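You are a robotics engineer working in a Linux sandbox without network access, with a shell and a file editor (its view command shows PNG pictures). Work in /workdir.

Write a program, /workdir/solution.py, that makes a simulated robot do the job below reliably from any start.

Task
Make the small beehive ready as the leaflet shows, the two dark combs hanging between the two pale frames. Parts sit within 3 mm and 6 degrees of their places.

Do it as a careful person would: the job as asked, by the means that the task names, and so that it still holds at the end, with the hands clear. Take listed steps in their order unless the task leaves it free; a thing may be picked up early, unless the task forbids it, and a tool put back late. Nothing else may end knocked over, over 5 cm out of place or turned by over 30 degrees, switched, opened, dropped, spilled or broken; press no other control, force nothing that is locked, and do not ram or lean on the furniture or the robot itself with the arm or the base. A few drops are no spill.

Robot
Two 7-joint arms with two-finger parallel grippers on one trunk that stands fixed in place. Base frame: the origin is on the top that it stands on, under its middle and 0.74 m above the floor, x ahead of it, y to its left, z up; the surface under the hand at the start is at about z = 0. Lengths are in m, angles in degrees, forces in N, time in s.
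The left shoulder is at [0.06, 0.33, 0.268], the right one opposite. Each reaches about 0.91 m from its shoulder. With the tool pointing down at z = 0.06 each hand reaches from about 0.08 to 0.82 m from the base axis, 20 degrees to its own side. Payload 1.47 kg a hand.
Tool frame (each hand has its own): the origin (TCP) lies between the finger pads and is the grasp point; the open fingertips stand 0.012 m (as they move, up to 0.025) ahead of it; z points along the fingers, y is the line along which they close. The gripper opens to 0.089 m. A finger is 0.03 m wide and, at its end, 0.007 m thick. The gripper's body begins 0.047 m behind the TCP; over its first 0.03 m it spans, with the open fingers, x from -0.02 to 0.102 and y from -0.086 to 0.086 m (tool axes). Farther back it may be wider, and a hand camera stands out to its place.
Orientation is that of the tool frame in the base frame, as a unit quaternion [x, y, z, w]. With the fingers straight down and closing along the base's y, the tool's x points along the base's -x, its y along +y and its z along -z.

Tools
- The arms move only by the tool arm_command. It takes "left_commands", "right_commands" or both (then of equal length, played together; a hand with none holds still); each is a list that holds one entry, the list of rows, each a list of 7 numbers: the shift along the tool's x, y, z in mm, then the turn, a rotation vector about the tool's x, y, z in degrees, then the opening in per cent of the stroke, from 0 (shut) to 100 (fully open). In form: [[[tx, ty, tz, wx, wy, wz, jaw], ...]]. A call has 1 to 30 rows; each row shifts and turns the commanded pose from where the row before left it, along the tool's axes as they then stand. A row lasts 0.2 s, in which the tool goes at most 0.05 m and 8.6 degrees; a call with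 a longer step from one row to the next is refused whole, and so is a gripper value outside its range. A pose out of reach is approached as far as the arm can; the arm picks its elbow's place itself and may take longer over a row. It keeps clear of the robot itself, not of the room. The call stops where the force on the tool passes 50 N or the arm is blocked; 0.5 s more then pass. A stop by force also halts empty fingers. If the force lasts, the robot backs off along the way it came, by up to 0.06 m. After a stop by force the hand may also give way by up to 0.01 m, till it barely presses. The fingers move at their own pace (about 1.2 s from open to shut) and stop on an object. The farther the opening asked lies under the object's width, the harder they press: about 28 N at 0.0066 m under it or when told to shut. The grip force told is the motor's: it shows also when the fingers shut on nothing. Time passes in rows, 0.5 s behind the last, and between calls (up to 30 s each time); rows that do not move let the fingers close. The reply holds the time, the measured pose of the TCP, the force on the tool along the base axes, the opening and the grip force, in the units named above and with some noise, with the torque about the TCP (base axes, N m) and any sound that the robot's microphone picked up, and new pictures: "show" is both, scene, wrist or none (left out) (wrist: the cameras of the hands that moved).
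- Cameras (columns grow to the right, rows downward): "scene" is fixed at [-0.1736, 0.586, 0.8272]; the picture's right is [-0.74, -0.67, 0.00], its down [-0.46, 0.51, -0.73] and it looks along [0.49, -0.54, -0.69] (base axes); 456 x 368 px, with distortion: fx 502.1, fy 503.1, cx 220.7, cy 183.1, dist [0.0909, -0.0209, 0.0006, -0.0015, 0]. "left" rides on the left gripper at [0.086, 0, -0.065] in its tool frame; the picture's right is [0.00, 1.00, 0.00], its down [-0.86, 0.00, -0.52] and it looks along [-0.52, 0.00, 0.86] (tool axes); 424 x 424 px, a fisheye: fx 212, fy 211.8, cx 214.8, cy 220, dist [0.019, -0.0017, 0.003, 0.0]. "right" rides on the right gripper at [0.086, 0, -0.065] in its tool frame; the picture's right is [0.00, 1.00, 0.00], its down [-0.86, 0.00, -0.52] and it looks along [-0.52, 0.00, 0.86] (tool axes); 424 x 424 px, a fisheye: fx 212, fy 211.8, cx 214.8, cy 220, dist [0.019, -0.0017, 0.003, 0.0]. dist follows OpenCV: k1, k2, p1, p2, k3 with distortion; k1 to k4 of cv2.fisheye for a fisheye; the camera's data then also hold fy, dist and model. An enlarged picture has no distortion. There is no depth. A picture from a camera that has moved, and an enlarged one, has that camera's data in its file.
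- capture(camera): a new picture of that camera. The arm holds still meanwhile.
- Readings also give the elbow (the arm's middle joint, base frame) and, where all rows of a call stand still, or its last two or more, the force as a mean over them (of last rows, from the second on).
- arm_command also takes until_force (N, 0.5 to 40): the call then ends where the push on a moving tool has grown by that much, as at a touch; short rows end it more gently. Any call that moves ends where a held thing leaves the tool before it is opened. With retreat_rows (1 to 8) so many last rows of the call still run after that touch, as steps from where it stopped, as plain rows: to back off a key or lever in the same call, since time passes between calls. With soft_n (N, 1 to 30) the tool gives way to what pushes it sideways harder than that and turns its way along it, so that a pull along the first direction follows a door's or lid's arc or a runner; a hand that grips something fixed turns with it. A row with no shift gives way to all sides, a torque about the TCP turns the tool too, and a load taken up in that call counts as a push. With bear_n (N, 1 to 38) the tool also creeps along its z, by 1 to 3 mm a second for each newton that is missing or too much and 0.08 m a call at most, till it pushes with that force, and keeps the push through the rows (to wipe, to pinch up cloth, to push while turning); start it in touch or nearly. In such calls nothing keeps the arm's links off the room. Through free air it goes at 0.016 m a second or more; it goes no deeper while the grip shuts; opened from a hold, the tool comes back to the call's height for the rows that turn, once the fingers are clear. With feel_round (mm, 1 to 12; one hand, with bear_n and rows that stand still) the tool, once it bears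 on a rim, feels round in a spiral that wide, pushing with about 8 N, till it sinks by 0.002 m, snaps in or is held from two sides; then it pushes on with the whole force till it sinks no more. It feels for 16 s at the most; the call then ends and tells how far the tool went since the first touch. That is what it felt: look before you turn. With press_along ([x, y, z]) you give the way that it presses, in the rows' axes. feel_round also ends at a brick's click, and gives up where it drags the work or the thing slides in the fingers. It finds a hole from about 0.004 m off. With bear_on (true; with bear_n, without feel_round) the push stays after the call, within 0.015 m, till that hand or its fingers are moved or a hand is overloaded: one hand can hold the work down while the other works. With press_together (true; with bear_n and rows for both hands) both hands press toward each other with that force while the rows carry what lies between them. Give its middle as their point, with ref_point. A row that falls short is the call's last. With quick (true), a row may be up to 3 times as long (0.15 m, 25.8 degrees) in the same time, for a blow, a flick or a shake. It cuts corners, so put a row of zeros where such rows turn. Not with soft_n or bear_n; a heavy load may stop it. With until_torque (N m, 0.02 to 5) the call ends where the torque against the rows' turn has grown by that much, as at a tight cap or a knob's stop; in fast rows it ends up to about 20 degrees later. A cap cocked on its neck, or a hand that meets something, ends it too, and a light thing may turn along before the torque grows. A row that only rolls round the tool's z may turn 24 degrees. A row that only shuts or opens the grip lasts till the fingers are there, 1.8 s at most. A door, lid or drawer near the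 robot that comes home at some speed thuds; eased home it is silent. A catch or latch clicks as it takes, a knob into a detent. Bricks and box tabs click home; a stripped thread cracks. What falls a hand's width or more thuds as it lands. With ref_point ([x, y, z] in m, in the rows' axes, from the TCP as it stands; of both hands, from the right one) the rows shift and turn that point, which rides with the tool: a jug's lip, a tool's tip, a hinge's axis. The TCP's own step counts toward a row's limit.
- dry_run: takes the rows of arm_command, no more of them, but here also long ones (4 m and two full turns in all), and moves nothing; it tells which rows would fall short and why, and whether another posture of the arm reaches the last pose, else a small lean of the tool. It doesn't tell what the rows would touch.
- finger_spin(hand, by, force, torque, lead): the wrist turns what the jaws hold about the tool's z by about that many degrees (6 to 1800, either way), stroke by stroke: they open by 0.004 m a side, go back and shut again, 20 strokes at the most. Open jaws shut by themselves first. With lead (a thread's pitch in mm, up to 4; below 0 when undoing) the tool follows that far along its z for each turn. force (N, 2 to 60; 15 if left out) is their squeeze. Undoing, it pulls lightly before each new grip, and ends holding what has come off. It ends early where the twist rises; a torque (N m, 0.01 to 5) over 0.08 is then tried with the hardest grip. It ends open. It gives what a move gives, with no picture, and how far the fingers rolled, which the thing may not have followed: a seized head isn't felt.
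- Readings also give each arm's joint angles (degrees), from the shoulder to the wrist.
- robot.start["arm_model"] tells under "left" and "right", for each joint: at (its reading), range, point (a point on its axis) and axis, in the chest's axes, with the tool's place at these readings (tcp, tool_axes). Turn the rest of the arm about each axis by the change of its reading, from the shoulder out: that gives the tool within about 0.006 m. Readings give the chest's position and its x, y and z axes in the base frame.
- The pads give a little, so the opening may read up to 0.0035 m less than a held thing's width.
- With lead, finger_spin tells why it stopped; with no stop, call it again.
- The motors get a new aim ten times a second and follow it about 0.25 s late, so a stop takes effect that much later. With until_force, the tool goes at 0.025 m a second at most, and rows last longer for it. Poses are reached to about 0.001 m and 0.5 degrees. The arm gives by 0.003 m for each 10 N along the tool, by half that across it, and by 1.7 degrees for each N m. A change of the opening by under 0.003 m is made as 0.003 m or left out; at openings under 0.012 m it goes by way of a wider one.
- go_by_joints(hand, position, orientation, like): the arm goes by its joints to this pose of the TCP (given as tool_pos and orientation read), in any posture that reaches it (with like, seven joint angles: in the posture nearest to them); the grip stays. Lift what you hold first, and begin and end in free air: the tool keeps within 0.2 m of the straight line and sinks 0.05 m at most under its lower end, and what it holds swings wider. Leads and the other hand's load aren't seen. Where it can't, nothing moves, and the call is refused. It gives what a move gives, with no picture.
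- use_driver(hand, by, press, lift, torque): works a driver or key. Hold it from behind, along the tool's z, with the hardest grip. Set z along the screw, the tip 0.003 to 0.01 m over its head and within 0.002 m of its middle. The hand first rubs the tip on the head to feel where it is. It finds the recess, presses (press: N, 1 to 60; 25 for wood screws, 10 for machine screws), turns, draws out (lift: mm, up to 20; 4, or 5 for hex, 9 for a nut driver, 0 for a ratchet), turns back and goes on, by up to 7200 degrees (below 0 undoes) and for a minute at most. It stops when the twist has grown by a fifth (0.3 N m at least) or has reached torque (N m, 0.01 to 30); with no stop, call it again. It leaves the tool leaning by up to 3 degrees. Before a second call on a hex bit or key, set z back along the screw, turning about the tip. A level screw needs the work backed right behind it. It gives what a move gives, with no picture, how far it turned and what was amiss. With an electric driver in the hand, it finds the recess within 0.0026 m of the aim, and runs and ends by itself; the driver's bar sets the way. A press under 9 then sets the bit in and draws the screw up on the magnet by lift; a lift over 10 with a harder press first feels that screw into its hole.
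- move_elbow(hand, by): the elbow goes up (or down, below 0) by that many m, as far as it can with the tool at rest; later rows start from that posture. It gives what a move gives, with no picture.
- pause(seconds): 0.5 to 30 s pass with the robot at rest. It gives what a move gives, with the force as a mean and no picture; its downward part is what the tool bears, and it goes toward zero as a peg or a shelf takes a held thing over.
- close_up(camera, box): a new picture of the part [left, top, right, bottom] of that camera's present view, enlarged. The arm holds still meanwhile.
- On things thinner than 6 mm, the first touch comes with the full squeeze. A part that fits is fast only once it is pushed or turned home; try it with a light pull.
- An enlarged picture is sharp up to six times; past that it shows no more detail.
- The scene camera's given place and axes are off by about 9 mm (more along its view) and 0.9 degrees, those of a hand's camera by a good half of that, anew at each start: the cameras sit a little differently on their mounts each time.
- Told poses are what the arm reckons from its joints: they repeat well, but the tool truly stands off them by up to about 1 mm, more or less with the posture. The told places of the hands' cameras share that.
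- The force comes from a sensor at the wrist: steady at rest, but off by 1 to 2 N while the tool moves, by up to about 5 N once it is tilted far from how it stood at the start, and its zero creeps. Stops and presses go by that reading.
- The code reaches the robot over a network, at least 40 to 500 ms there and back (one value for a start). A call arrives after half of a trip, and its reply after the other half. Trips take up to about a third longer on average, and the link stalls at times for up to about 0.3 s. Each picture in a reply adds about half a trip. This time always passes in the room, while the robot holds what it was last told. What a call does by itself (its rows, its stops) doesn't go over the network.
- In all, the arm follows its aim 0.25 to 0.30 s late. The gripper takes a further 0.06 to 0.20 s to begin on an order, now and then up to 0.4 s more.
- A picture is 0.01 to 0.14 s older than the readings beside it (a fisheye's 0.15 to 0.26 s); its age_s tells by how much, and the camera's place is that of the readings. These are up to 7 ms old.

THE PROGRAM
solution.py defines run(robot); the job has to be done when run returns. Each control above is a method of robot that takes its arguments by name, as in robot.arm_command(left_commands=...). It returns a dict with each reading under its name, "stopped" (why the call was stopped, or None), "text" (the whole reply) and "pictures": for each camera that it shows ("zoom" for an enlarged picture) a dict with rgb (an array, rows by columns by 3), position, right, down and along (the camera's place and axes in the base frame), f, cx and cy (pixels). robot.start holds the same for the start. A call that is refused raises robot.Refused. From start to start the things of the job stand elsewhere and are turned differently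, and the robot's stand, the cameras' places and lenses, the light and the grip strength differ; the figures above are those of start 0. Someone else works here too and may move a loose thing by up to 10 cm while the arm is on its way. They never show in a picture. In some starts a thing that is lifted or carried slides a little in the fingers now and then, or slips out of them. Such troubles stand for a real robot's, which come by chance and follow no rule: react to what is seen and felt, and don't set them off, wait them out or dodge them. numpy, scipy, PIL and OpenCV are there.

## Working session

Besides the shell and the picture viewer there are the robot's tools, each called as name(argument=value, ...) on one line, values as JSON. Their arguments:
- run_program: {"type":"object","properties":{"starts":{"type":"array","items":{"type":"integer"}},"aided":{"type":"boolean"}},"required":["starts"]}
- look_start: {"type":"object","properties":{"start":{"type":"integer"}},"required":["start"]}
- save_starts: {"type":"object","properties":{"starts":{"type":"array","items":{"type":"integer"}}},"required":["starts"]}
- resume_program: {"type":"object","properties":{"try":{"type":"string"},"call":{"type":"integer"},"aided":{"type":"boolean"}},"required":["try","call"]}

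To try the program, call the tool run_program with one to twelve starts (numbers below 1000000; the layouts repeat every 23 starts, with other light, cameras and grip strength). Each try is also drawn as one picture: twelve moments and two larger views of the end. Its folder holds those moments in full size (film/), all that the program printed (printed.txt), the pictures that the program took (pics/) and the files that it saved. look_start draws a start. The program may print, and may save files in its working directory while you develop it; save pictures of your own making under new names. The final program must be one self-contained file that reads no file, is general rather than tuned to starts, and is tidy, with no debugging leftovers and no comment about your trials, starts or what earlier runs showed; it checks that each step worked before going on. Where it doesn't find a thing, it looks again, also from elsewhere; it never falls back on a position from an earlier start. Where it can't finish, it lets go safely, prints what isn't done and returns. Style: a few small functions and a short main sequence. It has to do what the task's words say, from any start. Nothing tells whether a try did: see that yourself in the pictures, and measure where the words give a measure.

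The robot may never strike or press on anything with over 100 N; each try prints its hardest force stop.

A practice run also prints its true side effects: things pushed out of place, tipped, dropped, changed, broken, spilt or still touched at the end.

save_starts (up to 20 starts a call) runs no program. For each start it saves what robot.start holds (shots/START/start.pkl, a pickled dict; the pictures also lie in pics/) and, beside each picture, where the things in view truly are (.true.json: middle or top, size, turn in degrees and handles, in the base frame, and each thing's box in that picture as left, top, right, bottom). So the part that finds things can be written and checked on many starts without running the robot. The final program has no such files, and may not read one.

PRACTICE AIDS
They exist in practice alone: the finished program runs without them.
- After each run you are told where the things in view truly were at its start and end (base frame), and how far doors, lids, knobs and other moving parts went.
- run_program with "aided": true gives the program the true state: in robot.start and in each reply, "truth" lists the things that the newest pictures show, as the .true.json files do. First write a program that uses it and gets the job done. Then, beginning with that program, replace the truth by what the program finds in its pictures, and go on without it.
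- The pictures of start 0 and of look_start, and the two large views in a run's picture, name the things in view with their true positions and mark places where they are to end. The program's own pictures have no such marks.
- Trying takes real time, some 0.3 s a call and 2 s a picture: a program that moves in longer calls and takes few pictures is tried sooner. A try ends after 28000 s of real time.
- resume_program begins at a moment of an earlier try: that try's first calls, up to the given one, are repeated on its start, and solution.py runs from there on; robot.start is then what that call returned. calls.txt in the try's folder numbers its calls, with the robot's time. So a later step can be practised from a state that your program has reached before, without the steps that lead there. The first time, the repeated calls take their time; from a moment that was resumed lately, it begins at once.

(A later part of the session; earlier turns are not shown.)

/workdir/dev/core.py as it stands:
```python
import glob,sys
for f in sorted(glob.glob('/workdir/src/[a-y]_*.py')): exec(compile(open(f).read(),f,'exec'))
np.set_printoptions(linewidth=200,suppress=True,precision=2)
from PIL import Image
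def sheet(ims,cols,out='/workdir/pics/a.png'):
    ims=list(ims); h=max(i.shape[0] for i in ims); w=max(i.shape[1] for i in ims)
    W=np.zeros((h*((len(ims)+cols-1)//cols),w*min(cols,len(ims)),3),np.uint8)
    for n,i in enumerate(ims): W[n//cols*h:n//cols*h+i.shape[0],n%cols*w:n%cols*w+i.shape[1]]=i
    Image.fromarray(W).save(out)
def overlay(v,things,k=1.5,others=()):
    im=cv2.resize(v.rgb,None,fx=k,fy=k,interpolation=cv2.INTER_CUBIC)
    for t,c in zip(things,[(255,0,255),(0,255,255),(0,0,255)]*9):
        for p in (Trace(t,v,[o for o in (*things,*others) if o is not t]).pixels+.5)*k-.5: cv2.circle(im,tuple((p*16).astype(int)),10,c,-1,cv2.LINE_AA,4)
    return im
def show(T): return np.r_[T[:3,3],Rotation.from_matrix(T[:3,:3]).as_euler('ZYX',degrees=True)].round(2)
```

```bash
cd /workdir; cat src/d_arm.py src/e_plan.py
```

```text
# ---------------------------------------------------------------- moving

class Trouble(Exception):
    """A step did not work as planned."""


class Slid(Trouble):
    """The load has moved in the fingers."""


class Refusal(Trouble):
    """The robot finds no way for a move."""


class Chain:
    """An arm's joints: where they put the tool, and which angles reach a pose."""

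    def __init__(self, model, chest, side):
        self.side, self.start, self.limits = side, np.radians(model["at"]), np.radians(model["range"])
        self.points = 1000 * np.add(model["point"], chest)
        self.axes = model["axis"] / norm(model["axis"], axis=1)[:, None]
        self.tool = pose(1000 * np.add(model["tcp"], chest),
                         Rotation.from_matrix(np.transpose(model["tool_axes"])).as_matrix())
        self.shoulder = self.points[0]
        self.neighbour = Thing("other arm", RESTING_ARM, shift(*self.shoulder * (1, -1, 0)))

    def forward(self, angles):
        """The tool's pose, and a point on each joint's axis with its direction."""
        turns = Rotation.from_rotvec(self.axes * (angles - self.start)[:, None]).as_matrix()
        R, origin, points, axes = np.eye(3), np.zeros(3), [], []
        for part, point, axis in zip(turns, self.points, self.axes):
            points.append(R @ point + origin)
            axes.append(R @ axis)
            R = R @ part
            origin = points[-1] - R @ point
        return pose(origin, R) @ self.tool, np.array(points), np.array(axes)

    def straight(self, start, end):
        """Whether the tool goes nearly straight between these angles."""
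        path = np.array([self.forward(angles)[0][:3, 3] for angles in np.linspace(start, end, 7)])
        return (norm(path - np.linspace(path[0], path[-1], 7), axis=1).max() < 120
                and path[:, 2].min() > path[[0, -1], 2].min() - 30)

    def seeds(self, goal):
        """Rough postures for a pose: elbow up, and near the shoulder also with the wrist turned over."""
        wrist = apply(goal, (0, 0, -250)) - self.shoulder
        bearing, yaw = np.arctan2(wrist[1], wrist[0]), np.arctan2(-goal[0, 1], goal[1, 1])
        turned = self.side * np.array([bearing, 0, 0, 0, 0, 0, bearing - yaw + np.pi])
        over = [(s, -0.3, -s, 2.8, 2.5 * s, -0.5, -2.5 * s) for s in SIDES if norm(wrist[:2]) < 230]
        return wrap(turned + [(0, 0, 0, 2.1, 0, 1, 0), *over], 2 * np.pi)

    def solve(self, goal, angles):
        """Angles near these that reach the pose, well within the joints' ranges; else None."""
        weights = np.array([1, 1, 1, 1, 0.2, 1, 1] if angles[5] < 0 else [1, 1, 0.2, 1, 1, 1, 1])
        for _ in range(25):
            T, points, axes = self.forward(angles)
            miss = np.r_[(goal - T)[:3, 3] / 300,
                         Rotation.from_matrix(goal[:3, :3] @ T[:3, :3].T).as_rotvec()]
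            if abs(miss).max() < 0.002:
                spare = np.minimum(angles - self.limits[:, 0], self.limits[:, 1] - angles)
                return angles if spare.min() > 0.08 and angles[3] > 0.6 else None
            slopes = np.r_[np.cross(axes, T[:3, 3] - points).T / 300, axes.T] * weights
            step = weights * (slopes.T @ np.linalg.solve(slopes @ slopes.T + 1e-3 * np.eye(6), miss))
            angles = angles + step * min(1, 0.5 / abs(step).max())
        return None


class Arm:
    """One arm with its camera. Its pose is that of its tool."""

    def __init__(self, robot, name, side):
        self.robot, self.name, self.side = robot, name, side
        self.chain = Chain(robot.start["arm_model"][name], robot.start["chest position"], -side)
        self.camera, self.opening, self.load, self.grasp = Camera(), 89, None, None
        self.note(robot.start)
        self.first = View(robot.start["pictures"][name], self.camera, self.hand[0])

    def note(self, reply):
        position, orientation, gap, angles = (reply[f"{self.name}_{reading}"] for reading in (
            "tool_pos", "orientation", "finger_gap", "joint angles"))
        self.T = pose(np.multiply(position, 1000), Rotation.from_quat(orientation).as_matrix())
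        self.gap, self.angles = 1000 * gap, np.radians(angles)
        self.hand = hand_at(self.T, self.gap)

    def call(self, control, **arguments):
        try:
            reply = getattr(self.robot, control)(**arguments)
        except self.robot.Refused as refusal:
            raise Refusal(f"the {self.name} arm refused to move: {refusal}") from refusal
        self.note(reply)
        if self.load and self.gap < self.grasp.width / 2:
            raise Trouble("it slipped out of the fingers")
        return reply

    def play(self, rows, **options):
        """Play rows of shifts and turns. Tells whether nothing stopped them."""
        rows = [[*map(float, row), min(100, self.opening / 0.889)] for row in rows]
        return not any(self.call("arm_command", **{self.name + "_commands": [rows[i:i + 30]]}, **options)["stopped"]
                       for i in range(0, len(rows), 30))

    def move(self, goal, step=20, **options):
        """Go straight to a pose, so many mm a row. Tells whether nothing stopped the arm."""
        way = between(self.T, goal)
        count = 1 + int(max(norm(way[:3]) / step, norm(way[3:]) / 5))
        way /= count
        return self.play([[*way[:3] @ twist(way * i)[:3, :3], *way[3:]] for i in range(count)], **options)

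    def slide(self, way, step=20, **options):
        return self.move(shift(*way) @ self.T, step, **options)

    def align(self, goal, point=(0, 0, 20)):
        """Come to a pose in free air, and bring this point of the tool to its place exactly.
        The motors take whole millimetres and half degrees."""
        free = self.move(goal)
        for _ in range(3):
            miss = between(self.T, goal)
            if free and abs(miss[3:]).max() > 0.35:
                free = self.move(self.T @ twist(miss * (0, 0, 0, 0.6, 0.6, 0.6)))
        for _ in range(2):
            miss = apply(goal, point) - apply(self.T, point)
            if free and abs(miss[:2]).max() > 0.6:
                free = self.slide(miss.round())
        if not free or norm(between(self.T, goal)) > 4:
            raise Trouble(f"the {self.name} arm did not reach its place")

    def swing(self, angles):
        T = self.chain.forward(angles)[0]
        if self.call("go_by_joints", hand=self.name, position=(T[:3, 3] / 1000).tolist(),
                     orientation=Rotation.from_matrix(T[:3, :3]).as_quat().tolist(),
                     like=np.degrees(angles).tolist())["stopped"]:
            raise Trouble(f"the {self.name} arm met something")

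    def jump(self, angles, splits=4):
        """Go to these joint angles; by halves where the way is bent or refused."""
        if not splits:
            return self.swing(angles)
        if self.chain.straight(self.angles, angles):
            with suppress(Refusal):
                return self.swing(angles)
        self.jump((self.angles + angles) / 2, splits - 1)
        self.jump(angles, splits - 1)

    def feel(self):
        """Press down lightly and feel round for a hole."""
        self.play(np.zeros((2, 6)), bear_n=6, feel_round=3, press_along=(-self.T[2, :3]).tolist())

    def grip(self, opening):
        self.opening = opening
        self.play([np.zeros(6)])

    def look(self, points=None):
        """A picture taken at rest; enlarged round the points, if given."""
        self.call("pause", seconds=0.5)
        if points is None:
            picture = self.robot.capture(camera=self.name)["pictures"][self.name]
        else:
            pixels = self.first.project(apply(self.first.hand.T @ inv(self.T), points))
            low, high = pixels.min(0).clip(50, 374), pixels.max(0).clip(50, 374)
            half = max(35, (high - low).max() / 2 + 20)
            corners = np.r_[(low + high) / 2 - half, (low + high) / 2 + half].clip(0, 424)
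            picture = self.robot.close_up(camera=self.name, box=corners.astype(int).tolist())["pictures"]["zoom"]
        return View(picture, self.camera, self.hand[0])

# ---------------------------------------------------------------- planning

CARRY = 155     # whatever travels keeps above this height
HIGH = np.radians([-25, 0, 105, 0, 100])    # the middle joints in a high posture, tool down


def down(yaw, lean=0):
    """The tool pointing down; a positive lean puts its camera on the upper side."""
    return turn("z", yaw) @ turn("y", 180 + lean)


class Grasp:
    """The tool's pose on a part, given by where the middle of the fingertips lies."""

    def __init__(self, tips, width, cost=0, margin=6):
        self.T, self.width, self.cost = tips @ shift(z=-fingertip(width)), width, cost
        self.gap = max(14, round(width + margin))


def grasps(top, width, depth, yaws, leans, aside=0, margin=8, cost=0, T=np.eye(4)):
    """Grasps from above whose lowest corner reaches that deep under the point top."""
    return [Grasp(T @ shift(*top) @ shift(z=(15 - aside) * abs(np.sin(np.radians(lean))) - depth)
                  @ down(yaw, lean) @ shift(x=aside * np.sign(lean)), width, cost + max(lean, -1.5 * lean), margin)
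            for yaw in yaws for lean in sorted({*leans, *np.negative(leans)})]


def room(mover, things):
    """The least distance from a thing to the table and to other things."""
    points = mover.points
    least = points[:, 2].min()
    for thing in things:
        near = points[thing.distance_to_box(points) < 30]
        if len(near):
            theirs = thing.points[mover.distance_to_box(thing.points) < 30]
            least = min(least, thing.distance(near).min(), mover.distance(theirs).min(initial=30))
    return least


def hand_at(T, gap):
    return Thing("fingers", fingers_shape(round(gap)), T), Thing("wrist", WRIST, T)


def lowest(*things):
    return min(thing.points[:, 2].min() for thing in things)


def backed(T, gap):
    """The pose drawn back along the tool till the hand is over everything."""
    return T @ shift(z=-max(60, (CARRY - lowest(*hand_at(T, gap))) / -T[2, 2]))


def lifted(T, grasp, shape):
    """The pose raised till the hand and its load are over everything."""
    load = Thing("load", shape, T @ inv(grasp))
    return shift(z=max(25, CARRY - lowest(load, *hand_at(T, 20)))) @ T


def posture(chain, poses):
    """The easiest (effort, last angles) with which the arm passes through these poses."""
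    best = np.inf, None
    for angles in chain.seeds(poses[0]):
        least = worst = 90 * (angles[5] < 0)
        for T in poses:
            angles = chain.solve(T, angles) if worst < best[0] else None
            if angles is None:
                break
            elbow, roll = np.degrees(angles[[3, 6]])
            worst = max(worst, least + max(elbow - 160, 60 - elbow, 0) + max(abs(roll) - 140, 0) / 3)
        else:
            best = min(best, (worst, angles), key=lambda way: way[0])
    return best


def strain(chain, poses, gap, things):
    """How awkward it is to pass through these poses; infinite where the arm can't."""
    effort, angles = posture(chain, poses)
    if angles is None:
        return np.inf
    fingers, wrist = (min(room(part, [*things, chain.neighbour]) for part in parts)
                      for parts in zip(*[hand_at(T, gap) for T in poses]))
    if fingers < -1 or wrist < 4:
        return np.inf
    return effort + 3 * max(0, 8 - fingers) + 1.5 * max(0, 30 - wrist)


def approach(shape, T, grasp):
    """The tool's poses round a part at T: gripping, near, with the part lifted, and drawn back."""
    tool = T @ grasp.T
    return tool, tool @ shift(z=-50), lifted(tool, grasp.T, shape), backed(tool, grasp.gap)


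def station(chain, shape, T, grasp, things):
    """The strain of taking up or setting down a part at T."""
    if (T @ grasp.T)[2, 2] > -0.25:
        return np.inf
    return strain(chain, approach(shape, T, grasp), grasp.gap, things)


def offers(arm, shape, T, choices, things, failed=()):
    """The (strain, grasp) with which the arm can take a part at T, easiest first."""
    costs = [grasp.cost + 40 * failed.count((arm, grasp)) + station(arm.chain, shape, T, grasp, things)
             for grasp in choices]
    return [(costs[i], choices[i]) for i in np.argsort(costs) if costs[i] < np.inf]


def choose(arms, shape, start, choices, goals, things, failed=()):
    """The easiest (strain, arm, grasp, goal) to bring a part from start to one of the goals."""
    best = np.inf, None, None, None
    for grasp, arm in product(sorted(choices, key=lambda g: g.cost), arms):
        cost = grasp.cost + 40 * failed.count((arm, grasp))
        if cost < best[0]:
            cost += station(arm.chain, shape, start, grasp, things)
        for goal in goals if cost < best[0] else ():
            total = cost + station(arm.chain, shape, goal, grasp, things)
            if total < best[0]:
                best = total, arm, grasp, goal
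    return best


def free_spots(shape, rest, things):
    """Poses on the bare table for a part that lies as rest says, those between the arms first."""
    places = sorted(product(range(220, 521, 30), range(-420, 421, 30), [0]),
                    key=lambda place: norm(np.subtract(place, (380, 0, 0))))
    gaps = np.min([thing.distance_to_box(places) for thing in things], axis=0)
    return [shift(*place) @ turn("z", yaw) @ rest
            for place in np.array(places)[gaps > shape.radius + 20][:24:3] for yaw in range(0, 360, 90)]


def clear(arm, start, end, things):
    """Whether the hand and its load keep high and free while the joints go from start to end."""
    for angles in np.linspace(start, end, 3 + int(abs(end - start).max() / 0.1))[1:-1]:
        T = arm.chain.forward(angles)[0]
        movers = [*hand_at(T, arm.gap)] + ([Thing("load", arm.load.shape, T @ arm.load.local)] if arm.load else [])
        if (lowest(*movers) < CARRY - 15 or min(room(mover, things) for mover in movers) < 12
                or room(movers[1], [arm.chain.neighbour]) < 0):
            return False
    return True


def route(arm, poses, things):
    """Joint angles that lead to the last pose, in a posture that suits them all."""
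    end = posture(arm.chain, poses)[1]
    if end is None:
        raise Trouble(f"the {arm.name} arm can't reach there")
    ends = arm.angles, end
    raised = [arm.chain.solve(shift(z=90) @ arm.chain.forward(angles)[0], angles) for angles in ends]
    high = [np.r_[angles[0], HIGH, angles[6]] for angles in ends]
    for stops in ([], raised[:1], raised[1:], raised, high[:1], high[1:], high,
                  [raised[0], *high], [*high, raised[1]], [raised[0], *high, raised[1]]):
        if all(angles is not None for angles in stops) and all(
                clear(arm, a, b, things) for a, b in zip([arm.angles, *stops], [*stops, end])):
            return [*stops, end]
    raise Trouble(f"the {arm.name} arm has no free way")


ALL_ROUND = range(0, 360, 30)
GRASPS = {
    EXCLUDER: grasps((0, 0, 98), 5, 24, (90, 270), (0, 12, 24)),
    TROUGH: grasps((0, 0, 97), 4.8, 24, (0, 180), (0, 12, 24)),
    FLOAT: grasps((0, 0, 90), 12, 20, (0, 90, 180, 270), (0, 12, 24), aside=5),
    COMB: grasps((0, 0, 88), 20, 16, (90, 270), (0, 10), margin=4),
    FOUNDATION: grasps((0, 0, 88), 18, 13, (90, 270), (0, 10), margin=4),
    CROWN: grasps((17.5, 0, 23), 16, 13, (90, 270), (0, 12, 24)),
    BUNG: grasps((0, 0, 20), 36, 12.5, ALL_ROUND, (0, 12, 24, 32), aside=7),
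    CAGE: grasps((0, 0, 54), 24, 14, ALL_ROUND, (0, 12, 24, 32), aside=7),
    ROOF: grasps((0, 0, 57), 19, 17, (0, 180), (0, 12, 24)),
    SLIDE: [Grasp(shift(0, -21, 44) @ turn("x", lean) @ down(yaw), 14, abs(lean - 10) + (yaw == 270) * 40)
            for lean in (0, 10, 20, 30) for yaw in (90, 270)],
}
SIDE_EDGES = [grasp for y in (-8, -18)
              for grasp in grasps((0, y, 15), 50, 12, (90, 270), (0, 12, 24, 36), margin=10, T=inv(ON_KNOB))]
# Good enough to lay the slide elsewhere: askew, by its ends, or with the very fingertips.
MAKESHIFTS = [*[grasp for skew in (-30, -15, 15, 30) for grasp in grasps(
                  (0, -6, 15), 50, 14, (90 + skew, 270 + skew), (0, 6, 12),
                  margin=9 + 0.7 * abs(skew), cost=2 * abs(skew), T=inv(ON_KNOB))],
              *grasps((0, 0, 15), 62.6, 15, (0, 180), (0, 12, 24), aside=7, margin=10, cost=50, T=inv(ON_KNOB)),
              *grasps((0, -8, 17), 50, 4, (90, 270), (0,), margin=10, cost=80, T=inv(ON_LEDGE))]


def meeting(giver, edges, taker, knob, things):
    """The easiest (strain, pose of the slide) at which one hand can take it from the other."""
    up, across = (way / norm(way) for way in (-(edges.T + knob.T)[:3, 2], giver.side * (knob.T - edges.T)[:3, 2]))
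    upright = pose(axes=[np.cross(across, up), across, up]) @ shift(0, 9, -48)
    best = np.inf, None
    for x, yaw, tilt in product((380, 320), (0, -30, 30), (0, -20, 20)):
        T = shift(x, 0, 270) @ turn("z", yaw) @ turn("x", tilt) @ upright
        cost = 0
        for arm, own, other in ((giver, edges, knob), (taker, knob, edges)):
            if cost < best[0]:
                cost += strain(arm.chain, (T @ own.T, T @ own.T @ shift(z=-80)), own.gap,
                               [*things, *hand_at(T @ other.T, other.width)])
        if cost < best[0]:
            best = cost, T
    return best


def choose_handover(arms, start, goal, things, failed=()):
    """The easiest (strain, giver, its grasp, taker, its grasp, meeting) to turn the slide upright."""
    best = np.inf, None, None, None, None, None
    for giver, taker in permutations(arms):
        for (first, edges), (second, knob) in product(
                offers(giver, SLIDE, start, SIDE_EDGES, things, failed)[:8],
                offers(taker, SLIDE, goal, GRASPS[SLIDE], things, failed)[:3]):
            if first + second + 15 < best[0]:
                cost, T = meeting(giver, edges, taker, knob, things)
                if first + second + cost < best[0]:
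                    best = first + second + cost, giver, edges, taker, knob, T
    return best
```

```bash
cd /workdir; cat src/f_job.py
```

```text
# ---------------------------------------------------------------- the job

REST = 150, 800
LOOKOUTS = np.array([(150, 620), (330, 580), (380, 320), (400, 50), (160, 80)])
NUDGES = sorted([(0, 0, -0.5), (0, 0, 0.5), *[(x, y, 0) for x, y in product(range(-2, 3), repeat=2) if x * x + y * y < 5]],
                key=lambda nudge: norm(np.multiply(nudge, (1, 1, 2.2))))
SEEN = 0.4      # a thing is there if this share of its edges is met


class Part(Thing):
    """A thing with its place on a base. From the height entry down to it the way is narrow,
    and within slack of it nothing else can hold the part up."""

    def __init__(self, name, shape, base, place, entry, slack):
        super().__init__(name, shape)
        self.base, self.entry, self.slack, self.tried, self.origin = base, entry, slack, [], None
        self.fall = 7 * (shape in (COMB, FOUNDATION))     # fingers on a frame may have no room lower down
        self.places = [shift(*place) @ turn("z", yaw) for yaw in range(0, 360, max(30, shape.period))]


class Bench:
    """The two arms and all that stands on the table."""

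    def __init__(self, robot):
        self.arms = Arm(robot, "left", 1), Arm(robot, "right", -1)
        self.detours = cycle([(0, 0), (40, 50), (20, -50)])
        self.hive = hive = Thing("hive", HIVE)
        self.holder, self.leaflet = Thing("frame holder", HOLDER), Thing("leaflet", LEAFLET)
        self.cage_stand = Thing("cage stand", CAGE_STAND)
        self.excluder = Part("queen excluder", EXCLUDER, hive, (48, 0, 12.5), 89, 10)
        self.trough = Part("feeder trough", TROUGH, hive, (81.5, 0, 12.5), 98, 10)
        self.floats = [Part("float", FLOAT, self.trough, (0, 25 * s, 3), 68, 10) for s in SIDES]
        self.frames = [Part("comb" if shape is COMB else "pale frame", shape, hive, (x, 0, 22.5), 12, 3.2)
                       for shape, x in zip((FOUNDATION, COMB, COMB, FOUNDATION), FRAME_PLACES)]
        self.slide = Part("entrance slide", SLIDE, hive, (-40, -68.8, 11.5), 38, 10)
        self.crown = Part("crown board", CROWN, hive, (0, 0, 112), 8, 3.5)
        self.bung = Part("feed bung", BUNG, self.crown, (81.6, 0, 2.5), 6, 2.8)
        self.cage = Part("queen cage", CAGE, self.crown, (-30.8, 0, -30), 38, 10)
        self.roof = Part("roof", ROOF, hive, (0, 0, 106), 15, 7)
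        self.parts = [self.excluder, self.trough, *self.floats, *self.frames, self.slide,
                      self.crown, self.bung, self.cage, self.roof]
        self.things = [Thing("stand", STAND, np.eye(4)), hive, self.holder, self.leaflet, self.cage_stand, *self.parts]
        self.excluder.local, self.excluder.carrier = shift(-67.5, 0, 12), self.holder
        for frame, x in zip(self.frames, HOLDER_PLACES):
            frame.local, frame.carrier = shift(x, 0, 18), self.holder

    def others(self, *left_out):
        return [thing for thing in self.things if thing.known and thing not in left_out]

    def partner(self, arm):
        return self.arms[arm is self.arms[0]]

    def travel(self, arm, *poses):
        for angles in route(arm, poses, [*self.others(arm.load), *self.partner(arm).hand]):
            arm.jump(angles)

    def look_out(self, arm, x, y):
        goal = shift(x, y * arm.side, 400) @ down(180)
        if norm(between(arm.T, goal)) > 5:
            self.travel(arm, goal)

    def park(self, arm):
        self.look_out(arm, *REST)

    def survey(self):
        """Views of the whole table, from other places than the time before."""
        views, detour = [], next(self.detours)
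        for arm in self.arms:
            self.park(self.partner(arm))
            for place in LOOKOUTS + detour:
                self.look_out(arm, *place)
                views.append(arm.look())
            arm.camera.table = table_colour(views[-len(LOOKOUTS):])
            self.park(arm)
        return views

    def calibrate(self, arm, views):
        """Learn how the camera sits, from views of the hive taken from three sides."""
        self.park(self.partner(arm))
        bearing = np.degrees(np.arctan2(*(self.hive.middle - arm.chain.shoulder)[1::-1]))
        close = []
        for yaw, height in ((80, 270), (180, 210), (280, 270)):
            goal = shift(*self.hive.middle[:2], height) @ down(bearing + yaw) @ shift(x=-20)
            if strain(arm.chain, [goal], arm.gap, self.others()) < np.inf:
                with suppress(Trouble):
                    self.travel(arm, goal)
                    close.append(arm.look(self.hive.points))
        calibrate(arm.camera, self.hive, close, [view for view in views if view.camera is arm.camera])

    def find_all(self):
        for arm in self.arms:
            arm.move(shift(z=max(0, 400 - arm.T[2, 3])) @ arm.T, 40)
        for _ in range(3):
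            views = self.survey()
            if find(self.hive, views, self.others(self.hive)) > SEEN - 0.1:
                break
        else:
            raise Trouble("the hive is not to be seen")
        find(self.leaflet, views, self.others(), range(-116, -63, 4))
        for arm in self.arms[::-1]:
            self.calibrate(arm, views)
        self.locate(views)
        if not all(part.known for part in self.parts):
            self.locate(self.survey())

    def confirm(self, thing, views):
        """Forget the place of a thing that is not there any more."""
        if thing.known and not self.follow(thing, nearest(views, thing), (4, 4, 1, 0, 0, 4))[0] > SEEN:
            thing.local = None

    def seek(self, thing, views):
        if not thing.known and not find(thing, views, self.others()) > SEEN:
            thing.local = None

    def seek_frames(self, views):
        """Find the holder by the frames that it still has, and tell the combs by their colour."""
        frames = [frame for frame in self.frames if frame.carrier is self.holder]
        if not frames:
            return
        places = [frame.local[0, 3] for frame in frames]
        stocked = Thing("stocked holder", stocked_holder(places, self.excluder.carrier is self.holder), self.holder.T)
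        self.holder.T = None
        self.confirm(stocked, views)
        self.seek(stocked, views)
        if not stocked.known:
            return
        self.holder.T = shift(z=-stocked.T[2, 3]) @ stocked.T

        def darkness(x):
            bar = apply(stocked.T, [[(x, y, 106) for y in range(-40, 41, 10)]])
            return sum((sample(view.likeness("comb") - view.likeness("pale"), at) * view.inside(at)).sum()
                       for view in views for at in [view.project(bar)])

        for frame, x in zip(sorted(frames, key=lambda frame: frame.shape is COMB), sorted(places, key=darkness)):
            frame.local = shift(x, 0, 18)

    def locate(self, views):
        """Make sure of each loose thing, and search for those that are not where they were."""
        loose = [thing for thing in (self.roof, self.crown, self.trough, self.slide, self.cage, *self.floats,
                                     self.bung, self.cage_stand) if thing.carrier is None]
        for thing in (self.hive, *loose):
            self.confirm(thing, views)
        self.seek(self.hive, views)
        self.seek_frames(views)
        for thing in loose:
            self.seek(thing, views)

    def measure(self, thing, views, spread, axes=None, effort=100):
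        hands = [part for arm in self.arms if arm.camera is not views[-1].camera for part in arm.hand]
        return fit(thing, views, spread, [*self.others(), *hands], axes, effort)

    def follow(self, thing, views, spread, axes=None, margin=0.06):
        """Correct a known pose; a far one counts only if it fits clearly better.
        Gives the share of edges met, and how far the thing has moved."""
        start, points = thing.T, thing.points
        best, T = SEEN - 0.1, start
        for width, effort, handicap in ((np.minimum(spread, 0.6), 25, 0), (spread, 100, margin)):
            thing.T = start
            self.measure(thing, views, width, axes, effort)
            share = self.measure(thing, views, spread, axes, 0)
            if share - handicap > best:
                best, T = share, thing.T
        thing.T = T
        return np.nan if np.isnan(share) else best, norm(thing.points - points, axis=1).max()

    def take(self, arm, part, grasp):
        """Come over the part, look twice on the way to it, and grip it."""
        height, tilt = (3, 3) if part.shape is SLIDE else (0.5, 0.3) if part.carrier is self.holder else (2, 0.3)
        spread = 4, 4, height, tilt, tilt, 4
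        part.tried.append((arm, grasp))
        arm.grip(grasp.gap)
        if part.carrier in self.arms:
            self.travel(arm, part.T @ grasp.T, part.T @ grasp.T @ shift(z=-80))
        else:
            self.travel(arm, *approach(part.shape, part.T, grasp))
        views = [arm.look(part.points)]
        if self.measure(part, views, spread) < SEEN:
            raise Trouble("it is not where it was")
        arm.move(part.T @ grasp.T @ shift(z=-40))
        views.append(arm.look(part.points))
        share, moved = self.follow(part, views[1:], spread)
        if share < SEEN:
            raise Trouble("it is not where it was")
        if moved < 3:
            self.measure(part, views, spread, effort=0)
        arm.align(part.T @ grasp.T @ shift(z=-24))
        if not arm.slide((part.T @ grasp.T - arm.T)[:3, 3].round(), 3, until_force=4):
            raise Trouble("the fingers met something")
        arm.grip(0)
        if not grasp.width - 4.5 < arm.gap < grasp.gap - 2.5:
            raise Trouble("the grip missed")
        if part.carrier in (None, self.holder):
            part.origin = part.T
        part.rest_on(arm)
        arm.load, arm.grasp = part, grasp
        part.local = twist(between(np.eye(4), part.local @ grasp.T) * (1, 0, 1, 0, 1, 0)) @ inv(grasp.T)

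    def pick(self, arm, part, grasp):
        if arm is None:
            raise Trouble("no arm can reach it")
        self.park(self.partner(arm))
        self.take(arm, part, grasp)
        self.lift(arm)

    def lift(self, arm):
        height = (lifted(arm.T, inv(arm.load.local), arm.load.shape) - arm.T)[2, 3]
        if not (arm.slide((0, 0, 24), 4) and arm.slide((0, 0, height - 24), 12)):
            raise Trouble("it did not come up")

    def let_go(self, arm):
        arm.load = None
        arm.grip(arm.grasp.gap)
        arm.move(arm.T @ shift(z=-24), 6)
        arm.move(backed(arm.T, arm.gap))

    def set_down(self, arm, T):
        """Lower the load until it rests, at about this pose, and let go."""
        part = arm.load
        tool = T @ inv(part.local)
        self.travel(arm, tool, backed(tool, arm.grasp.gap), lifted(tool, inv(part.local), part.shape))
        if arm.slide((0, 0, (tool - arm.T)[2, 3] + 20), 5, until_force=4):
            arm.slide((0, 0, -28), 1, until_force=2.5)
        part.rest_on(None)
        self.let_go(arm)

    def slippage(self, arm, views, margin):
        """Measure the load in the fingers. Gives how far it has moved there."""
        part = arm.load
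        y, z = arm.T[:3, 1], part.T[:3, 2]
        axes = pose(apply(arm.T, (0, 0, 15)), Rotation.from_matrix(np.c_[np.cross(y, z), y, z]).as_matrix())
        return self.follow(part, views, (3, 0.6, 4.5, 0.4, 4, 5 if part.shape is FLOAT else 0.4), axes, margin)[1]

    def watch_hive(self, view):
        if self.follow(self.hive, [view], (4, 4, 0.5, 0, 0, 2))[0] < SEEN - 0.05:
            raise Trouble("the hive is not where it was")

    def sight(self, arm, place):
        """Look at the load and at its place, and correct the base's pose."""
        part = arm.load
        view = arm.look(np.r_[part.points, apply(part.base.T @ place, part.shape.points)])
        self.follow(part.base, [view], (2, 2, 0.5, 0, 0, 0.7), margin=0.1)
        return view

    def put(self, arm):
        """Bring the load over its place, see how it sits in the fingers, and ease it home."""
        part = arm.load
        place = min(part.places, key=lambda place: station(
            arm.chain, part.shape, shift(z=part.fall) @ part.base.T @ place, arm.grasp, self.others(part)))
        lead = 0, 0, 78 * (part in self.frames)
        off_wall = -7 * (part.shape is SLIDE)

        def above(z, x=0, y=0, yaw=0):
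            return part.base.T @ shift(x, y, z) @ place @ turn("z", yaw) @ inv(part.local)

        def height():
            return (apply(part.T, lead) - apply(part.base.T @ place, lead))[2]

        def lower(z, step, force):
            return height() < z + 0.5 or arm.slide((0, 0, z - height()), step, until_force=force)

        self.travel(arm, above(part.fall), backed(above(part.fall), arm.grasp.gap),
                    shift(10, 10, 12) @ lifted(above(0, y=off_wall), inv(part.local), part.shape))
        wide = arm.look(np.r_[part.points, self.hive.points])
        self.watch_hive(wide)
        arm.slide((-10, -10, -12))
        self.slippage(arm, [wide.carried(arm.hand[0]), self.sight(arm, place)], 0.04)
        arm.align(above(height(), y=off_wall), apply(part.local, lead))
        if not lower(part.entry + 8, 5, 5):
            raise Trouble("it met something")
        stop = next((z for z in range(part.fall, 0, -1)
                     if room(hand_at(above(z - 1), arm.grasp.gap)[0], self.others(part)) < 0.5), -10)
        for x, y, yaw in NUDGES:
            if self.slippage(arm, [self.sight(arm, place)], 0.13) > 4:
                raise Slid("it slid in the fingers")
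            arm.align(above(part.entry + 4, x, y, yaw), apply(part.local, lead))
            if lower(max(4, stop, part.entry - 14), 1.5, 3) and lower(max(4, stop), 5, 5) and lower(stop, 1, 3):
                break
            if part.shape.period == ROUND and height() > part.slack:
                arm.feel()
            if height() < part.slack:
                break
            arm.slide((0, 0, max(2, part.entry + 4 - height())), 5)
        else:
            raise Trouble("it would not go in")
        part.carrier, part.local = part.base, place
        self.let_go(arm)

    def check(self, arm, part):
        """See that a part sits in its place."""
        if part is not self.roof:
            self.watch_hive(arm.look(self.hive.points))
        middle = part.middle
        share, _ = self.follow(part, [arm.look(part.points)], (3, 3, 3, 2, 2, 2), margin=0.25)
        if share < SEEN - 0.05 or norm(part.middle - middle) > 3.5:
            raise Trouble("it does not sit right")

    def relay(self, part):
        """Lay the slide where either hand can take it."""
        things = self.others(part)
        spots = [T for T in free_spots(SLIDE, ON_KNOB, things)
                 if all(offers(arm, SLIDE, T, SIDE_EDGES[:7], things) for arm in self.arms)]
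        _, arm, grasp, spot = choose(self.arms, SLIDE, part.T, SIDE_EDGES + MAKESHIFTS, spots, things, part.tried)
        self.pick(arm, part, grasp)
        self.set_down(arm, spot)
        self.locate(self.survey())

    def hand_over(self, part, goal):
        """Take the lying slide by its edges, and then by its knob with the other hand."""
        for _ in range(2):
            _, giver, edges, taker, knob, T = choose_handover(self.arms, part.T, goal, self.others(part), part.tried)
            if giver:
                break
            self.relay(part)
        self.pick(giver, part, edges)
        self.travel(giver, T @ edges.T @ shift(z=-80), T @ edges.T)
        self.take(taker, part, knob)
        self.let_go(giver)
        self.park(giver)

    def fetch(self, part):
        """Get the part into a hand that can put it in its place."""
        if not (part.known and part.base.known):
            raise Trouble("it is not to be seen")
        goals = [shift(z=part.fall) @ part.base.T @ place for place in part.places]
        if part is self.slide and part.T[2, 2] < 0.8:
            return self.hand_over(part, goals[0])
        _, arm, grasp, _ = choose(self.arms, part.shape, part.T, GRASPS[part.shape], goals, self.others(part), part.tried)
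        self.pick(arm, part, grasp)

    def draw_back(self):
        """Raise the hands over everything, each with its load if it still has one."""
        for arm in sorted(self.arms, key=lambda arm: arm.load is not None):
            part, arm.load = arm.load, None
            if part and arm.gap > max(2, arm.grasp.width - 4.5):
                arm.load = part
                self.lift(arm)
            elif part or arm.T[2, 3] < 350:
                if part:
                    part.rest_on(None)
                arm.grip(max(arm.opening, arm.gap + 6))
                arm.move(backed(arm.T, arm.gap), 10)

    def put_aside(self, arm):
        """Set the load down where it came from, or else on the bare table."""
        shape, things = arm.load.shape, self.others(arm.load)
        for T in (arm.load.origin, *free_spots(shape, shape.rests[0], things), *free_spots(shape, np.eye(4), things)):
            if station(arm.chain, shape, T, arm.grasp, things) < np.inf:
                return self.set_down(arm, T)
        raise Trouble("there is no room to set it down")

    def recover(self, trouble):
        """Get ready for a new attempt."""
        self.draw_back()
        for arm in self.arms:
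            if arm.load and arm.grasp not in GRASPS[arm.load.shape]:
                self.put_aside(arm)
        if not isinstance(trouble, Slid):
            self.locate(self.survey())

    def install(self, part):
        last = None
        for _ in range(6):
            try:
                if last:
                    self.recover(last)
                if part.carrier not in self.arms:
                    self.fetch(part)
                arm = part.carrier
                self.put(arm)
                return self.check(arm, part)
            except Trouble as trouble:
                print(f"{part.name}: {trouble}")
                last = trouble
        raise last

    def finish(self):
        """Let go of everything and take the hands away."""
        with suppress(Trouble):
            self.draw_back()
        for arm in sorted(self.arms, key=lambda arm: arm.load is None):
            with suppress(Trouble):
                if arm.load:
                    self.put_aside(arm)
                self.park(arm)


def run(robot):
    bench = Bench(robot)
    waiting = list(bench.parts)
    try:
        bench.find_all()
        while waiting:
            bench.install(waiting[0])
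            waiting.pop(0)
    except Trouble as trouble:
        print(f"Stopped: {trouble}. Not done:", ", ".join(part.name for part in waiting))
    bench.finish()
```

```bash
cd /workdir; cat dev/debug_tail.py dev/build.py dev/ed.py; cat dev/t_plan.py dev/logs.py; ls dev runs
```

```text
# ================================================================ development logging
import pickle, time, traceback, sys
np.set_printoptions(linewidth=200, suppress=True, precision=1)
_L = dict(views=[], fits=[], lines=[]); _S = dict(clock=0, bench=None, truth=None, depth=0)
def _show(T): return np.r_[T[:3, 3], Rotation.from_matrix(T[:3, :3]).as_euler('ZYX', degrees=True)].round(1)
def _say(*a): _L['lines'].append('%6.1f ' % _S['clock'] + ' '.join(map(str, a)))
_NM = {'pale frame': 'foundation frame', 'comb': 'comb frame', 'float': 'cork float', 'roof': 'hive roof'}
def _watch(arm, truth):
    p = arm.load
    if not p: _S[arm.name] = None; return
    tr = [t for t in truth if t['name'] == _NM.get(p.name, p.name)]
    if not tr: return
    t = min(tr, key=lambda t: norm(np.multiply(t['centre'], 1000) - p.middle)); c = apply(inv(arm.T), np.multiply(t['centre'], 1000))
    old = _S.get(arm.name)
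    if old is None or old[0] is not p or norm(c - old[1]) > 2.2:
        _S[arm.name] = p, c
        if old and old[0] is p: _say('SLIP', p.name, 'by', c - old[1], 'tilt', t['tilt'], 'dyaw %.0f' % wrap(t['yaw'] - _show(p.T)[3], min(p.shape.period, 180)), 'z %.0f' % (1000 * t['centre'][2]))
_call = Arm.call
def _call2(self, control, **kw):
    load, self.load = self.load, None
    try: r = _call(self, control, **kw)
    finally: self.load = load
    _S['clock'] = r['clock']
    if r.get('truth'): _S['truth'] = r['truth']; _watch(self, r['truth'])
    if control in ('arm_command', 'go_by_joints'):
        rows = kw.get(self.name + '_commands', [[]])[0]
        sound = [l for l in r['text'].split('\n') if 'sound' in l.lower() or 'heard' in l.lower()]
        _say('   ', self.name[0], control[:2], len(rows), kw.get('until_force', ''), _show(self.T), 'gap %.1f' % self.gap, 'F', np.array(r[self.name + '_contact_force']),
             np.degrees(self.angles).round().astype(int) if control[0] == 'g' else '', 'STOP ' + r['stopped'].replace('the force on the tool changed by as much as was asked', 'touch').replace('stopped in ', '').split(';')[0] if r['stopped'] else '', *sound)
    if self.load and self.gap < self.grasp.width / 2: raise Trouble("it slipped out of the fingers")
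    return r
Arm.call = _call2
_vinit = View.__init__
def _vinit2(self, picture, camera, hand):
    _vinit(self, picture, camera, hand); self.n = len(_L['views'])
    p = dict(picture); p['rgb'] = cv2.imencode('.png', np.ascontiguousarray(p['rgb']))[1]
    arm = next((a for a in (_S['bench'].arms if _S['bench'] else []) if a.camera is camera), None)
    _L['views'].append(dict(picture=p, T=hand.T, gap=arm.gap if arm else 89, arm=arm and arm.name, clock=_S['clock'], truth=_S['truth']))
View.__init__ = _vinit2
_names = {id(v): k for k, v in list(globals().items()) if isinstance(v, Shape)}
_fit = fit
def fit(thing, views, spread, others=(), axes=None, effort=60, camera=None):
    T0 = thing.T; m0 = [v.camera.mount for v in views]
    q = _fit(thing, views, spread, others, axes, effort, camera)
    if not _S['depth']:
        A = shift(*apply(T0, thing.shape.middle)) if axes is None else axes
        _say('fit#%d%s' % (len(_L['fits']), '*' if effort else ''), thing.name, [v.n for v in views], 'share %.2f' % q, 'd', between(A, thing.T @ inv(T0) @ A), 'at', _show(thing.T),
             between(np.eye(4), camera.mount).round(2) if camera else '')
        _L['fits'].append(dict(name=thing.name, shape=_names.get(id(thing.shape), 'HOLDER'), T0=T0, T=thing.T, views=[v.n for v in views], spread=spread, axes=axes, effort=effort, told=[(v.told, v.hand.T) for v in views], share=q, m0=m0,
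            mounts=[v.camera.mount for v in views], tables=[v.camera.table for v in views], others=[(o.name, _names.get(id(o.shape)), o.T) for o in others if o is not thing]))
    return q
_find = find
def find(thing, views, *a, **k):
    _S['depth'] += 1; t = time.process_time()
    try: q = _find(thing, views, *a, **k)
    finally: _S['depth'] -= 1
    _say('find', thing.name, 'share %.2f' % q, None if thing.local is None else _show(thing.T), '%.1fs' % (time.process_time() - t)); return q
_tinit = Trouble.__init__
def _tinit2(self, *a): _tinit(self, *a); _say('TROUBLE', *a)
Trouble.__init__ = _tinit2
_binit = Bench.__init__
def _binit2(self, robot):
    _binit(self, robot); _S['bench'] = self
    if ONLY: self.parts = [p for p in self.parts if p.name.split()[-1] in ONLY]
Bench.__init__ = _binit2
_install = Bench.install
def _install2(self, part):
    _S['part'] = part.name; _say('=====', part.name, None if part.local is None else _show(part.T))
    try: _install(self, part)
    except Trouble:
        if part is self.slide and not any(a.load for a in self.arms) and SKIP: return
        raise
    e = min((between(p, inv(part.base.T) @ part.T) for p in part.places), key=lambda e: abs(e[5])); _say('done', part.name, e)
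Bench.install = _install2
_run = run
class _Spy:
    def __init__(s, robot): s.r = robot
    def __getattr__(s, k):
        f = getattr(s.r, k)
        if k not in ('capture', 'close_up'): return f
        def g(**kw):
            r = f(**kw); _S['truth'] = r.get('truth'); return r
        return g
def run(robot):
    try: _run(_Spy(robot))
    except Exception as e:
        _say(traceback.format_exc() if not isinstance(e, Trouble) else ''); print('ENDED', repr(e), traceback.format_exc().split('\n')[-5:-2] if not isinstance(e, Trouble) else '')
    finally:
        pickle.dump(_L, open('log.pkl', 'wb')); open('log.txt', 'w').write('\n'.join(_L['lines']) + '\n')
import glob,sys
s=''.join(open(f).read()+('\n' if i<9 else '') for i,f in enumerate(sorted(glob.glob('/workdir/src/[a-y]_*.py')))).rstrip('\n')+'\n'
if 'final' not in sys.argv:
    s+=open('/workdir/dev/debug_tail.py').read()+'ONLY = %r\nSKIP = %r\n'%([a for a in sys.argv[1:] if a!='skip'],'skip' in sys.argv)
open('/workdir/solution.py','w').write(s); compile(s,'solution.py','exec'); print(len(s.split('\n')),'lines')
def sub(f,a,b,n=1):
    f='/workdir/src/'+{'a':'a_geometry','b':'b_models','c':'c_vision','d':'d_arm','e':'e_plan','f':'f_job'}[f]+'.py'
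    s=open(f).read(); assert s.count(a)==n,(f,a,s.count(a)); open(f,'w').write(s.replace(a,b))
from core import *
from data import truth
import pickle,time,sys
st=pickle.load(open('/workdir/shots/0/start.pkl','rb'))
class R: start=st
SH={'hive box':'hive','frame holder':'holder','hive roof':'roof','crown board':'crown','leaflet':'leaflet','feeder trough':'trough','entrance slide':'slide','queen cage':'cage','feed bung':'bung','cage holder':'cage_stand','queen excluder':'excluder'}
def bench(s):
    B=Bench(R); [setattr(p,'carrier',None) for p in B.parts]; L={'cork float':list(B.floats),'comb frame':B.frames[1:3],'foundation frame':B.frames[::3]}
    for t in truth(s):
        th=getattr(B,SH[t['name']]) if t['name'] in SH else L[t['name']].pop() if t['name'] in L else None
        if th: th.T=shift(t['centre'][0]*1000,t['centre'][1]*1000,max(0,t["foot_top_z"][0])*1000*(th is not B.slide))@turn('z',t['yaw'])@(shift(0,14.5) if th is B.hive else th.shape.rests[s==20 and th is B.slide])
    return B
def upto(B,last):
    for p in B.parts[:B.parts.index(last)]: p.T=p.base.T@p.places[0]
if __name__=='__main__':
  for s in map(int,sys.argv[1:] or range(23)):
    B=bench(s); upto(B,B.slide); t0=time.time()
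    c,g,e,a,k,T=choose_handover(B.arms,B.slide.T,B.hive.T@B.slide.places[0],B.others(B.slide))
    print(s,round(c,1) ,*((g.name,SIDE_EDGES.index(e),e.cost,GRASPS[SLIDE].index(k),show(T)) if g else ()),round(time.time()-t0,1),flush=True)
from core import *
import pickle,os
def rundir(r,s): return glob.glob('/workdir/runs/%03d_start%d'%(int(r),int(s)))[0]
def load(r,s): return pickle.load(open(rundir(r,s)+'/log.pkl','rb'))
def mkview(L,n,mount,table,cam=None):
    v=L['views'][n]; p=dict(v['picture']); p['rgb']=cv2.imdecode(p['rgb'],1)
    if cam is None: cam=Camera(); cam.mount,cam.table=mount,table
    return View(p,cam,hand_at(v['T'],v['gap'])[0])
def mkfit(L,i):
    f=L['fits'][i]; V=[mkview(L,n,m,t) for n,m,t in zip(f['views'],f['mounts'],f['tables'])]
    for v,(told,hand) in zip(V,f.get('told',[])): v.told=told; v.hand.T=hand
    return Thing(f['name'],globals()[f['shape']],f['T']),V,[Thing(n,globals()[s] if s else fingers_shape(50),T) for n,s,T in f['others']],f
if __name__=='__main__':
    L=load(*sys.argv[1:3]); ims=[]; k=float(os.environ.get('K',1))
    for a in sys.argv[3:]:
        if a[0]=='v': ims.append(cv2.resize(mkview(L,int(a[1:]),np.eye(4),None).rgb,None,fx=k,fy=k,interpolation=cv2.INTER_CUBIC)); continue
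        fs=[mkfit(L,int(i)) for i in a.split('+')]
        ims.append(overlay(fs[0][1][-1],[f[0] for f in fs],k,[o for o in fs[0][2] if o.name not in [f[0].name for f in fs]]))
    sheet(ims,int(os.environ.get('C',3)))
dev:
att.py
bench.py
build.py
calib0.py
calib1.py
calib2.py
calib3.py
cmp.py
col.py
core.py
data.py
debug_tail.py
dims.py
dump.py
ed.py
ev.py
layouts.py
lg
lib0.py
lib1.py
logs.py
m_grip.py
m_hive.py
m_left.py
m_right.py
mont.py
p1.py
rep.py
summ.py
sv.py
t1.py
t2.py
t_all.py
t_cal.py
t_crown.py
t_det.py
t_ik.py
t_ik2.py
t_ik3.py
t_off.py
t_plan.py
t_rel.py
t_sl2.py
t_sl3.py
t_slide.py
t_slip.py
t_top.py
tune.py
tune2.py
vis.py

runs:
002_start1
004_start0
005_start0
006_start0
007_start0
008_start0
009_start0
010_start1
010_start2
010_start3
010_start4
011_start10
011_start11
011_start12
011_start13
011_start14
011_start15
011_start23
011_start5
011_start6
011_start7
011_start8
011_start9
012_start16
012_start17
012_start18
012_start19
012_start20
012_start21
012_start22
013_start0
013_start10
013_start2
013_start5
014_start0
014_start5
015_start0
016_start0
016_start10
016_start5
017_start0
017_start1
017_start10
017_start2
017_start3
017_start4
017_start5
017_start8
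018_start5
019_start5
020_start1
020_start10
020_start2
020_start3
020_start5
020_start8
021_start5
022_start15
022_start17
022_start20
022_start21
022_start22
022_start4
022_start6
022_start7
023_start17
024_start20
024_start22
024_start6
024_start7
025_start1
025_start11
025_start12
025_start13
025_start14
025_start16
025_start18
025_start19
025_start2
025_start20
025_start6
025_start9
026_start6
```

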